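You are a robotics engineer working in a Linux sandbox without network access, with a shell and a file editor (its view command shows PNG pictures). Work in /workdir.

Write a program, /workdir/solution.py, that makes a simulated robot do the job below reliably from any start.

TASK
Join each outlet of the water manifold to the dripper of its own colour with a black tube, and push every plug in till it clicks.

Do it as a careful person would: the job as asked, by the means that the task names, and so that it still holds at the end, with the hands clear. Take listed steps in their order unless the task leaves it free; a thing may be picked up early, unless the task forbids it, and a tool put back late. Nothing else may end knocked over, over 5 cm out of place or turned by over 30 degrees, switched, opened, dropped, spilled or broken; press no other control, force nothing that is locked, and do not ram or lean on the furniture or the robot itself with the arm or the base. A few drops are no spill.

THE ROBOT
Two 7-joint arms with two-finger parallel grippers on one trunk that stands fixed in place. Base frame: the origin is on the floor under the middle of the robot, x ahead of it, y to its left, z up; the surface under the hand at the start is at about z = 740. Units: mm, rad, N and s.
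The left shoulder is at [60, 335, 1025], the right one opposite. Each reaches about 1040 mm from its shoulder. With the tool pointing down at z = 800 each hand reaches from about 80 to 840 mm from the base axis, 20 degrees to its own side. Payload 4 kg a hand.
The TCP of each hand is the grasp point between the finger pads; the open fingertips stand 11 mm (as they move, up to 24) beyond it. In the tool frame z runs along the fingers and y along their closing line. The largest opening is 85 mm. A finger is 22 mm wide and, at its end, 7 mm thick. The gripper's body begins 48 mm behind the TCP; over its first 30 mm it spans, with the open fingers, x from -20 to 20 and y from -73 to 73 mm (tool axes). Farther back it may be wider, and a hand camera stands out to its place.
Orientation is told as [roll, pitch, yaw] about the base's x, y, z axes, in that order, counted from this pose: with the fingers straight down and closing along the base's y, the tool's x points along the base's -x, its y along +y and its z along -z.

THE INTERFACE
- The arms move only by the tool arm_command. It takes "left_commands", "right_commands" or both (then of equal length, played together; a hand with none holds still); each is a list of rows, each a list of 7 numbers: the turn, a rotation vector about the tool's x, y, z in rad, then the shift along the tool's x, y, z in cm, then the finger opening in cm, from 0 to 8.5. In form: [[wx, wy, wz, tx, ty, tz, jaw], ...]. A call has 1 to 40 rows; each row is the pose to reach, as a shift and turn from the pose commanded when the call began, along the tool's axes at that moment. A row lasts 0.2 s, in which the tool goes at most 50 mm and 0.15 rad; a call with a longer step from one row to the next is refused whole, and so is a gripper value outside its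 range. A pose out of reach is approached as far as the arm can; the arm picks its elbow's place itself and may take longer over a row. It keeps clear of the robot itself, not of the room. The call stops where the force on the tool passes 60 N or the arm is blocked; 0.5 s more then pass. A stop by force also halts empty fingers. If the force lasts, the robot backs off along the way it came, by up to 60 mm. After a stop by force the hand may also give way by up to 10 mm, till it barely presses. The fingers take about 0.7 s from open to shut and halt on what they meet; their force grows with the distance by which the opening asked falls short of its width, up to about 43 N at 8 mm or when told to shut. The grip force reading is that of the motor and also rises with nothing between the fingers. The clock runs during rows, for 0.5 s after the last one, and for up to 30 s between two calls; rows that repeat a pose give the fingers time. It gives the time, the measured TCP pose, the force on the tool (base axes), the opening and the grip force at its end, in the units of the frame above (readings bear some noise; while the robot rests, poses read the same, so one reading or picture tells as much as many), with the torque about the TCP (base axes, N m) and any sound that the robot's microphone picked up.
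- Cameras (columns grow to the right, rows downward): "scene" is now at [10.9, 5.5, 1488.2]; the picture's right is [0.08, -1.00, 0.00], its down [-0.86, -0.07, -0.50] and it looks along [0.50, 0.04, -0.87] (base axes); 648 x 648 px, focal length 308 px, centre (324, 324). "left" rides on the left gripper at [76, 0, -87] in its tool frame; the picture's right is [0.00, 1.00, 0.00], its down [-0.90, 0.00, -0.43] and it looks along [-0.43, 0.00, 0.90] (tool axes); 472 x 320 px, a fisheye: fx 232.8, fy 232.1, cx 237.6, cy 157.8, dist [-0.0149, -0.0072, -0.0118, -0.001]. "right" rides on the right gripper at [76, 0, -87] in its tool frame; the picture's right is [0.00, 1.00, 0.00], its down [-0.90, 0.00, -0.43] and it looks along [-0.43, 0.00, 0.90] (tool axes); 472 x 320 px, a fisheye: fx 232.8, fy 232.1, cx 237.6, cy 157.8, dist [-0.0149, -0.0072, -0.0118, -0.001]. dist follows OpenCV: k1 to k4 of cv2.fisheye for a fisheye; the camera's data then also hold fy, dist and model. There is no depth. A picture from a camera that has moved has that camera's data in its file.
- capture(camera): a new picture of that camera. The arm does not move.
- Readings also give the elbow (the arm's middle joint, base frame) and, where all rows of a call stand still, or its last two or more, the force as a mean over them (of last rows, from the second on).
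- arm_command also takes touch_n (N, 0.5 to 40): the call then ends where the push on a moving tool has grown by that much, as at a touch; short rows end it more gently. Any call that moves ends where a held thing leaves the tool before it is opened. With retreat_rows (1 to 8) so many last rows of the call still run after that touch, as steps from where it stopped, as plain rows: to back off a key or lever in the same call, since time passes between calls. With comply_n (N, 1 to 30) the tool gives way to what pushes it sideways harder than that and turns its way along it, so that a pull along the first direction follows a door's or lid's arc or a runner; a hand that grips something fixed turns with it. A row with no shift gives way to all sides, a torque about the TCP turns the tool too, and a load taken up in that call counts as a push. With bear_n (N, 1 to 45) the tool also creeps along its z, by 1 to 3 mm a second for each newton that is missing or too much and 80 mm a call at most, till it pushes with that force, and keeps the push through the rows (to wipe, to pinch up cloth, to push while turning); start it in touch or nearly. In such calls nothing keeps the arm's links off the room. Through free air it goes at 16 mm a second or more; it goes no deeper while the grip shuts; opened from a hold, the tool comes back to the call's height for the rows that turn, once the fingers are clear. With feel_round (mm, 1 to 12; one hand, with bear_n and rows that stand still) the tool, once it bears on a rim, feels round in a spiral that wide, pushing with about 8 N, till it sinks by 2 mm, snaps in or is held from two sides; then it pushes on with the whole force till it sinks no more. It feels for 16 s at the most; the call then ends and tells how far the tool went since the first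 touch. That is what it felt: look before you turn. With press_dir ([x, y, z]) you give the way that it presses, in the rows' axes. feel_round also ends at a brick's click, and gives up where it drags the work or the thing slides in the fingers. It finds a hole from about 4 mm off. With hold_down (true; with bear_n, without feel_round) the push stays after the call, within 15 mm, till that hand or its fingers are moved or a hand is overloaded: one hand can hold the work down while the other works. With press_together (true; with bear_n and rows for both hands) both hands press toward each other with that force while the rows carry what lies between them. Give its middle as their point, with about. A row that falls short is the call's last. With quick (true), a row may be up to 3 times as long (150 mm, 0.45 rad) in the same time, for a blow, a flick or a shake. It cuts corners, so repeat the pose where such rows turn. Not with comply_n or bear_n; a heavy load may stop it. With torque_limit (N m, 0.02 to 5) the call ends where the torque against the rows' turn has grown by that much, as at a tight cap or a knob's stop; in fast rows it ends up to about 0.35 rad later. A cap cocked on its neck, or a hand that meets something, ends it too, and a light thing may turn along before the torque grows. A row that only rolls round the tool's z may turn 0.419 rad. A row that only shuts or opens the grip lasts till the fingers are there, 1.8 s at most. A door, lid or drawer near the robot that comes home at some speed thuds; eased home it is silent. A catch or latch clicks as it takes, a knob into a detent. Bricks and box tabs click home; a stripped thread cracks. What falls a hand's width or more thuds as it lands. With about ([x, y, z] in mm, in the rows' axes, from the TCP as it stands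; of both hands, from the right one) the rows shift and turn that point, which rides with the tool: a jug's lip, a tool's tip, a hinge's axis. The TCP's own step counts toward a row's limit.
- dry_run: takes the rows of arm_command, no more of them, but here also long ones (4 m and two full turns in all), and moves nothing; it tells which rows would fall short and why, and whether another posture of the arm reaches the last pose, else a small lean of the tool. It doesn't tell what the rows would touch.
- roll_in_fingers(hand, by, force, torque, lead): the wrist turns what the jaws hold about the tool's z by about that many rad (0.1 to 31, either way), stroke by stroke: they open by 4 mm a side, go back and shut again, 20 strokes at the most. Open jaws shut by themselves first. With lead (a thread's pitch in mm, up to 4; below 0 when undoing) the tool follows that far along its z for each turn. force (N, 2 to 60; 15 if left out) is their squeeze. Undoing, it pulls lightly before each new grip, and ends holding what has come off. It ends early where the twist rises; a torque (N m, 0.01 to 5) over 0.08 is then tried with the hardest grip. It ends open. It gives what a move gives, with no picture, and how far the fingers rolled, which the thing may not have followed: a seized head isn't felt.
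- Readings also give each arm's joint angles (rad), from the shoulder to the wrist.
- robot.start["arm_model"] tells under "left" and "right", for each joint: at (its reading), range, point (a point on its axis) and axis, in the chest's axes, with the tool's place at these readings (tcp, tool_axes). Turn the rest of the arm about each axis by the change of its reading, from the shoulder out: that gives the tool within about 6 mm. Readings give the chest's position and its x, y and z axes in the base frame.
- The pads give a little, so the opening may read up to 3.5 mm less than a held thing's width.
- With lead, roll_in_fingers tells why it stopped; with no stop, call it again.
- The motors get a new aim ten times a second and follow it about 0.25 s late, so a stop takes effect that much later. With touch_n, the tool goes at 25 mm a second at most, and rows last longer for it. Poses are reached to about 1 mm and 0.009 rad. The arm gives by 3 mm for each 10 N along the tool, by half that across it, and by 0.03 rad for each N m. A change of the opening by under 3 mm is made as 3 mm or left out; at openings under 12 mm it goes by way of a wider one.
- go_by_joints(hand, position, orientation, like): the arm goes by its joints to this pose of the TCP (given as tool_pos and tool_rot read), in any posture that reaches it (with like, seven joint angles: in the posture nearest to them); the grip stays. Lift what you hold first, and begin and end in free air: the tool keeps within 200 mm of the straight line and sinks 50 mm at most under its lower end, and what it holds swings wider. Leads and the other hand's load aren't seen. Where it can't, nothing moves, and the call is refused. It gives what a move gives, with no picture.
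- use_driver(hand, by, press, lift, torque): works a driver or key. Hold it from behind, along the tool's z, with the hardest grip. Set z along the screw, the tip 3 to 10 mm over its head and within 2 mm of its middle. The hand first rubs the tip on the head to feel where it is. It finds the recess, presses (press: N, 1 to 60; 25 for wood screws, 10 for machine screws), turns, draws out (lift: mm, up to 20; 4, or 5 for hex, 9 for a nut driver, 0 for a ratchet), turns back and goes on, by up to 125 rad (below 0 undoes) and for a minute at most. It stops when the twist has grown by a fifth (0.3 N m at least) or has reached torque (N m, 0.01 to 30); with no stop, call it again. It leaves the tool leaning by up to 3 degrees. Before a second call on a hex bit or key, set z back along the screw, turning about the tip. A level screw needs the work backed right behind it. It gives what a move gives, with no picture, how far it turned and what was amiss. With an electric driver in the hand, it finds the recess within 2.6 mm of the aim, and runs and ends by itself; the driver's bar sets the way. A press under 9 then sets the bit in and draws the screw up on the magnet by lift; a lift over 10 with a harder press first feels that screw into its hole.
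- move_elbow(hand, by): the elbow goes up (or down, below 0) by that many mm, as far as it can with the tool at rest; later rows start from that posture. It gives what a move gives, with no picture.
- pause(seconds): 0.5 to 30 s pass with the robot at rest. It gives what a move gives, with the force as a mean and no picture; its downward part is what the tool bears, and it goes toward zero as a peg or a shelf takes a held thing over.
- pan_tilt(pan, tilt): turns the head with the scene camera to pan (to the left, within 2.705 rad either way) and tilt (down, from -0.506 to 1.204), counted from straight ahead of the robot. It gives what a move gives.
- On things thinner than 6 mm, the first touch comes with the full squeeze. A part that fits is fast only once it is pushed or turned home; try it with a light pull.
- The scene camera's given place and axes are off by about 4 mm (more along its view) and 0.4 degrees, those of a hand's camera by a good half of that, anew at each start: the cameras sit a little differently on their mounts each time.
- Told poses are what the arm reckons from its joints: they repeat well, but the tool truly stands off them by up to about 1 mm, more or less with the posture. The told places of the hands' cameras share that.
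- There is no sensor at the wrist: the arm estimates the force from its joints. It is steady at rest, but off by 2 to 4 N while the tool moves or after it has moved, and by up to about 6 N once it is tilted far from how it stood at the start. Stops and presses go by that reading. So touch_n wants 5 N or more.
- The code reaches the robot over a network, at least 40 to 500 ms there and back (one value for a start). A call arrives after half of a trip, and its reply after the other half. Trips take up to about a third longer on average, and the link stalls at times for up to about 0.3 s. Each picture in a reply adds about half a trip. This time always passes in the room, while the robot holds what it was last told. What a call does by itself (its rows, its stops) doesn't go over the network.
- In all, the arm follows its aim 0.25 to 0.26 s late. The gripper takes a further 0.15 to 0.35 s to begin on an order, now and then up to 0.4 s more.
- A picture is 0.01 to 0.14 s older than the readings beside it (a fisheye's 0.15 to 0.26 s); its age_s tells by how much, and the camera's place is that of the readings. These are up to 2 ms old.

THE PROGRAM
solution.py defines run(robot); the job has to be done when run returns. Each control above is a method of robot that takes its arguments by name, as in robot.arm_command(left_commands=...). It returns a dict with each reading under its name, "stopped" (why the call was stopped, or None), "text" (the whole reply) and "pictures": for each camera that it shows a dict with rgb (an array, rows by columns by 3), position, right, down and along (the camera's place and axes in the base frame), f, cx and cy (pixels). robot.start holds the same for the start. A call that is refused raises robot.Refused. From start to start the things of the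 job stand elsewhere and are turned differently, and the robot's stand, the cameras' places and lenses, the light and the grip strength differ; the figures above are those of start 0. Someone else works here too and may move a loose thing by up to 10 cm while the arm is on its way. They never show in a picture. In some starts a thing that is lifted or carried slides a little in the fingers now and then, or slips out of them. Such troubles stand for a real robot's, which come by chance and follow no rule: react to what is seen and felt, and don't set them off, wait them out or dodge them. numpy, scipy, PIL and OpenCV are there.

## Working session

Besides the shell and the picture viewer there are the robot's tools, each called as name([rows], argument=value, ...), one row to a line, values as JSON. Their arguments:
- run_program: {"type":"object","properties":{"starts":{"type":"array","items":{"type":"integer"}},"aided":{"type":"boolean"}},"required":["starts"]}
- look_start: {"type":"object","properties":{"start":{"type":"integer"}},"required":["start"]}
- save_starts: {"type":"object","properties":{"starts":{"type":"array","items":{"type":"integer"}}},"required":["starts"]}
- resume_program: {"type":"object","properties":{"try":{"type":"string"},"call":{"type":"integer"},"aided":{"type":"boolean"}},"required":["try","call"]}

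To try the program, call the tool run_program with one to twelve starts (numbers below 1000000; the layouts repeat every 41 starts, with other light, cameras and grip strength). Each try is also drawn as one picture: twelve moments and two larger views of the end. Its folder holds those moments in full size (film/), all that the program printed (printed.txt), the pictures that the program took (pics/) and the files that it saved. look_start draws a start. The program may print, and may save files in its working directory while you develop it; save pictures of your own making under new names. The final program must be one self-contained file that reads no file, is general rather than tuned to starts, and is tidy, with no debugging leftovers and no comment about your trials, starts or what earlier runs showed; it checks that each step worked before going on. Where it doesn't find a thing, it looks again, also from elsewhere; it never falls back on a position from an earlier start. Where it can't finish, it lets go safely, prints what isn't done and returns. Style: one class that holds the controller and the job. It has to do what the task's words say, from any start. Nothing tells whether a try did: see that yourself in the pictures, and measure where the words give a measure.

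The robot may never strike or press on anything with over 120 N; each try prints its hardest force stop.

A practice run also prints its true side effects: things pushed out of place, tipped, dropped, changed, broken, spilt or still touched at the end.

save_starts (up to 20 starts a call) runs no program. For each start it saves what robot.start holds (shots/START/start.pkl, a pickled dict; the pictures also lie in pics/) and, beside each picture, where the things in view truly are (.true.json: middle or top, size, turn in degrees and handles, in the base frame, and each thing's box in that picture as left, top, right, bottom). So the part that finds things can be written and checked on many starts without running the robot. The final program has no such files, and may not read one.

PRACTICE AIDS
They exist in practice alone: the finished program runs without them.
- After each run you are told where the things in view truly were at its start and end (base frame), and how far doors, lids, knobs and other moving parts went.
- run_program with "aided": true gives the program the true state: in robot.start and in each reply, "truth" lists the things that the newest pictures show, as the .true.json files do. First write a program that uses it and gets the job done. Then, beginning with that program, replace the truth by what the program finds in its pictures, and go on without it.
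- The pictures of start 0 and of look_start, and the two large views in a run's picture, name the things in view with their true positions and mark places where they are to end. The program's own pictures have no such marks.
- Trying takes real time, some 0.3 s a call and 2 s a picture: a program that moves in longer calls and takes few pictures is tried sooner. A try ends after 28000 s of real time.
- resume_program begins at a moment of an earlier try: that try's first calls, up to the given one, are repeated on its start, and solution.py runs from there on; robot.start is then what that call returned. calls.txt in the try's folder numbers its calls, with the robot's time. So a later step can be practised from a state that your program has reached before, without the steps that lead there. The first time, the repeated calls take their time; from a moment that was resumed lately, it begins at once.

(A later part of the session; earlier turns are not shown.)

View /workdir/v/m.png

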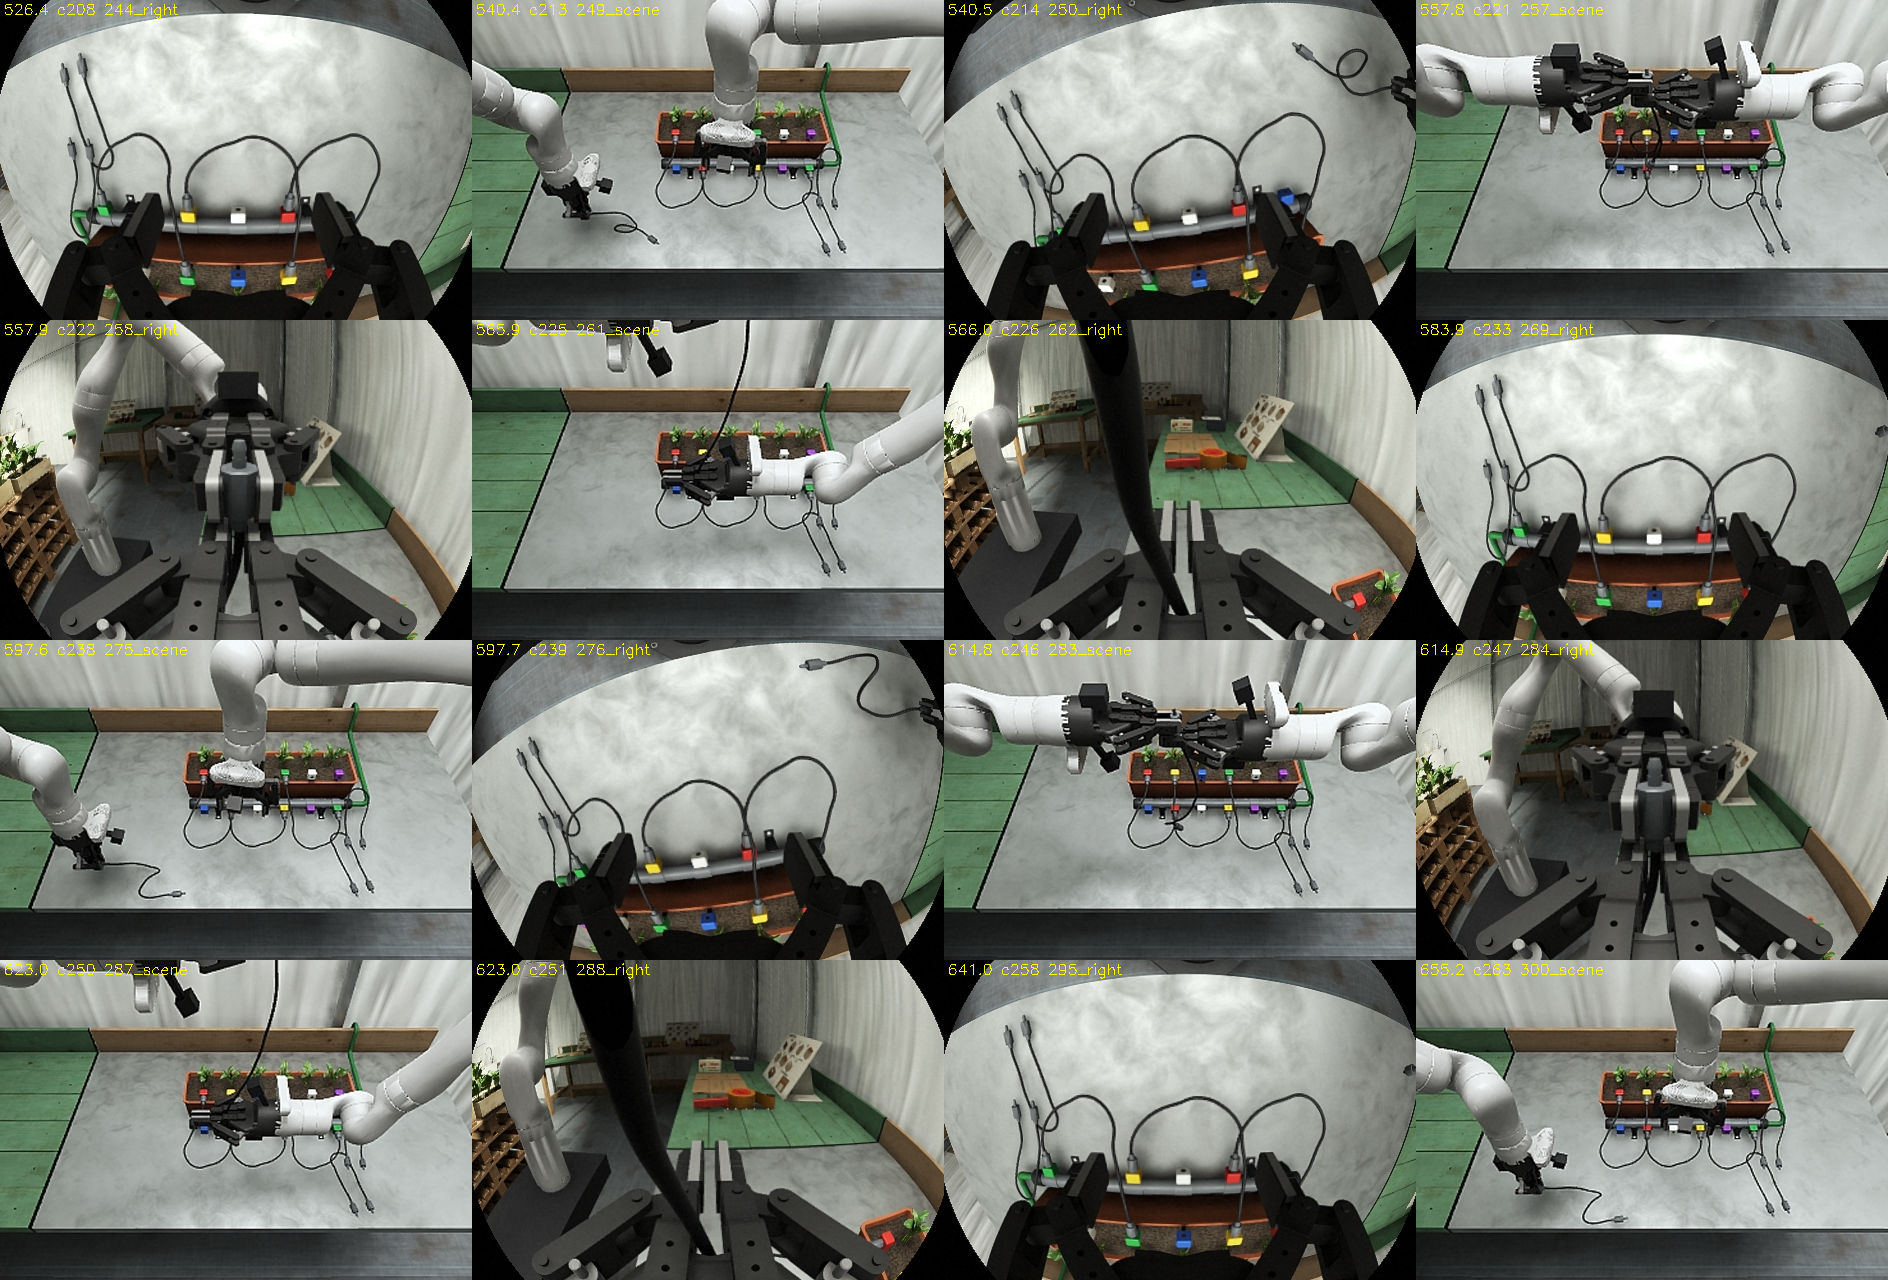

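```bash
cd /workdir && grep -h -E " short " runs/022_*/log.txt | grep -v "force on the tool" | cut -c1-260 | awk 'NR%3==1' | head -30
```

```text
 677.1   short right [598.3, 150.25, 950.0, 0.19, 0.1, -0.0] [-1.4, -1.05, -21.1, 0.0, -0.0, 0.0] None [-1.7, -0.5, 0.1] [0.634, 1.286, -0.691, 0.033, 0.473, 1.784, 2.443]
 183.3   short right [449.05, -273.03, 917.66, 0.35, 0.0, -0.3] [-14.75, 12.13, -1.36, -0.07, -0.01, -0.22] None [0.7, -0.4, -0.1] [-3.061, -0.255, -2.944, 2.086, -0.452, 0.738, 3.054]
 210.9   short left [471.77, -65.58, 920.0, -0.2, 0.0, 0.0] [-12.57, 13.08, -3.1, 0.02, 0.01, 0.24] None [-2.1, 2.6, 0.1] [0.264, 0.723, -0.766, 1.468, 0.461, 0.99, 1.82]
 271.0   short right [449.05, -273.03, 917.66, 0.35, 0.0, -0.3] [-13.85, 12.33, -2.66, -0.07, 0.0, -0.22] None [0.1, -0.1, -0.6] [-3.06, -0.264, -2.936, 2.079, -0.461, 0.747, 3.065]
 299.3   short left [467.29, -65.89, 920.0, -0.2, -0.22, 0.0] [-11.49, 12.99, -2.6, 0.02, 0.03, 0.23] None [-1.9, 1.2, -0.5] [0.433, 0.604, -0.588, 1.609, 0.565, 0.836, 1.653]
 365.9   short right [449.05, -273.03, 917.66, 0.35, 0.0, -0.3] [-15.05, 11.93, -2.16, -0.07, -0.0, -0.23] None [0.6, -1.0, -1.2] [-3.058, -0.257, -2.936, 2.086, -0.459, 0.74, 3.06]
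 398.2   short left [470.82, -65.62, 920.0, -0.2, 0.0, 0.0] [-14.52, 13.32, -3.1, 0.02, 0.07, 0.17] None [-2.2, 1.2, 0.2] [0.239, 0.761, -0.799, 1.419, 0.426, 1.052, 1.93]
 462.5   short right [449.05, -273.03, 917.66, 0.35, 0.0, -0.3] [-15.05, 11.23, -2.36, -0.07, 0.0, -0.23] None [0.0, -0.7, -0.9] [-3.065, -0.26, -2.936, 2.084, -0.466, 0.745, 3.063]
 495.0   short left [471.01, -65.58, 920.0, -0.2, 0.0, 0.0] [-14.11, 14.88, -3.4, 0.03, 0.07, 0.18] None [-3.3, 1.0, -1.4] [0.206, 0.792, -0.88, 1.412, 0.499, 1.082, 1.871]
 558.4   short right [449.05, -273.03, 917.66, 0.35, 0.0, -0.3] [-15.35, 11.13, -2.86, -0.07, 0.0, -0.23] None [-0.3, -0.4, -1.1] [-3.063, -0.258, -2.932, 2.089, -0.473, 0.742, 3.077]
 590.2   short left [471.22, -65.46, 920.0, -0.2, 0.0, 0.0] [-14.12, 14.06, -3.9, 0.03, 0.06, 0.17] None [-3.4, 0.9, -0.7] [0.211, 0.787, -0.867, 1.419, 0.494, 1.07, 1.88]
 653.8   short right [449.05, -273.03, 917.66, 0.35, 0.0, -0.3] [-14.95, 11.53, -2.66, -0.06, 0.0, -0.24] None [-0.6, -1.2, -2.4] [-3.063, -0.257, -2.932, 2.091, -0.475, 0.738, 3.072]
 686.4   short left [471.18, -65.5, 920.0, -0.2, 0.0, 0.0] [-14.38, 15.3, -3.6, 0.03, 0.06, 0.17] None [-2.4, 1.3, -2.3] [0.208, 0.784, -0.867, 1.421, 0.492, 1.072, 1.878]
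 749.8   short right [449.05, -273.03, 917.66, 0.35, 0.0, -0.3] [-14.55, 11.33, -1.56, -0.07, -0.0, -0.24] None [-1.2, 0.8, -1.1] [-3.061, -0.257, -2.937, 2.084, -0.456, 0.742, 3.049]
 781.6   short left [471.51, -65.52, 920.0, -0.2, 0.0, 0.0] [-14.41, 14.82, -3.3, 0.03, 0.07, 0.18] None [-2.6, 1.8, -0.7] [0.223, 0.775, -0.834, 1.415, 0.463, 1.066, 1.899]
 842.1   short right [449.05, -273.03, 917.66, 0.35, 0.0, -0.3] [-15.05, 11.53, -1.66, -0.07, -0.0, -0.23] None [-1.7, -0.6, -1.0] [-3.056, -0.257, -2.932, 2.086, -0.459, 0.74, 3.054]
 870.3   short left [465.74, -66.15, 920.0, -0.2, -0.33, 0.0] [-16.14, 17.55, -2.6, 0.03, 0.06, 0.32] None [-1.4, -0.3, -0.2] [0.531, 0.576, -0.529, 1.655, 0.672, 0.841, 1.421]
 837.8   short right [661.8, -169.1, 920.0, -0.01, -0.1, 0.0] [-17.4, -2.1, -7.8, -0.02, 0.05, 0.0] None [-0.7, -2.4, 1.1] [-0.04, 0.894, -0.744, 1.11, 0.625, 1.306, 2.499]
 462.2   short right [514.99, -105.88, 960.0, 0.0, 0.0, 0.0] [198.91, 33.88, -61.8, 0.03, 0.04, 0.0] None [0.2, 0.4, 1.7] [0.337, 1.311, -0.782, 0.068, 0.723, 1.808, 2.747]
1015.9   short right [420.0, -300.0, 980.0, 0.0, 0.0, -1.57] [221.8, 447.6, -103.9, 0.19, 0.0, 1.57] None [0.4, 0.1, -0.1] [0.609, 1.339, -0.478, 0.073, 0.316, 1.627, 2.484]
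 502.2   short left [615.42, -136.0, 950.0, -0.14, 0.05, -0.01] [-1.52, 0.7, -28.1, -0.01, -0.01, -0.0] None [0.8, 0.7, -0.7] [0.632, 1.295, -0.723, 0.023, 0.571, 1.775, 2.468]
 942.5   short left [421.16, 92.78, 1106.75, -0.01, 0.04, 3.37] [55.24, -113.88, -167.15, 0.02, 0.17, -1.78] stopped in row 11 (left hand): the arm was blocked; the commanded pose is n [12.0, -10.9, -17.4] [0.223, 0.66, -0.653, 1.442, 0.267, 1.025, 0.688]
 945.2   short right [404.73, -321.33, 1101.33, 0.0, 0.0, -1.57] [10.07, -142.57, -83.83, 0.0, 0.0, -0.0] stopped in row 5 (left hand): the arm was blocked; the commanded pose is no [1.7, 0.7, 1.5] [-1.255, 0.497, -1.321, 1.702, 0.492, 1.333, 1.414]
 953.4   short left [416.66, 116.16, 1172.0, 0.03, 0.04, 4.24] [69.84, -137.26, -243.7, 0.21, 0.04, -1.88] stopped in row 5 (left hand): the arm was blocked; the commanded pose is no [8.0, -10.8, -15.9] [0.284, 0.698, -0.471, 1.351, 0.047, 1.094, 0.103]
 958.8   short right [400.0, -250.0, 1152.0, 0.0, 0.0, -1.57] [9.4, -335.6, -88.8, 0.0, 0.0, 0.0] stopped in row 7 (left hand): the arm was blocked; the commanded pose is no [1.9, 1.7, 2.5] [-1.365, 0.569, -1.255, 1.422, 0.536, 1.527, 1.712]
 962.1   short right [401.25, -303.53, 1128.0, 0.0, 0.0, -1.57] [6.65, -284.97, -97.1, 0.0, 0.0, -0.0] stopped in row 5 (left hand): the arm was blocked; the commanded pose is no [0.3, -0.5, 1.9] [-1.37, 0.59, -1.23, 1.501, 0.557, 1.442, 1.691]
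 969.2   short left [340.49, 220.0, 1140.0, 0.0, 0.0, 1.57] [141.21, -246.5, -211.7, 0.18, 0.04, 0.98] stopped in row 7 (left hand): the arm was blocked; the commanded pose is no [14.6, -6.1, -14.7] [0.398, 0.668, -0.363, 1.353, 0.059, 1.093, -0.124]
 976.0   short left [400.0, 150.0, 1180.0, 0.0, 0.0, 4.71] [100.8, -160.6, -243.5, 0.21, -0.03, -1.51] stopped in row 7 (left hand): the arm was blocked; the commanded pose is no [9.8, -9.1, -15.4] [0.435, 0.618, -0.206, 1.393, -0.072, 1.037, -0.621]
1000.3   short left [626.9, -210.41, 787.44, -0.6, 0.26, -0.0] [-32.3, -2.19, -0.94, 0.05, 0.01, 0.01] stopped in row 3 (left hand): the arm was blocked (hand on something outsid [-8.7, 7.9, 2.0] [0.464, 1.548, -1.41, 0.26, 0.82, 1.421, 2.541]
1073.9   short right [448.43, -181.29, 1173.04, -0.0, 0.0, -4.17] [0.27, -148.61, -32.64, -0.0, 0.0, 2.6] None [0.7, -1.9, 1.1] [-0.675, 0.291, -0.942, 1.333, 0.234, 1.634, 1.342]
```

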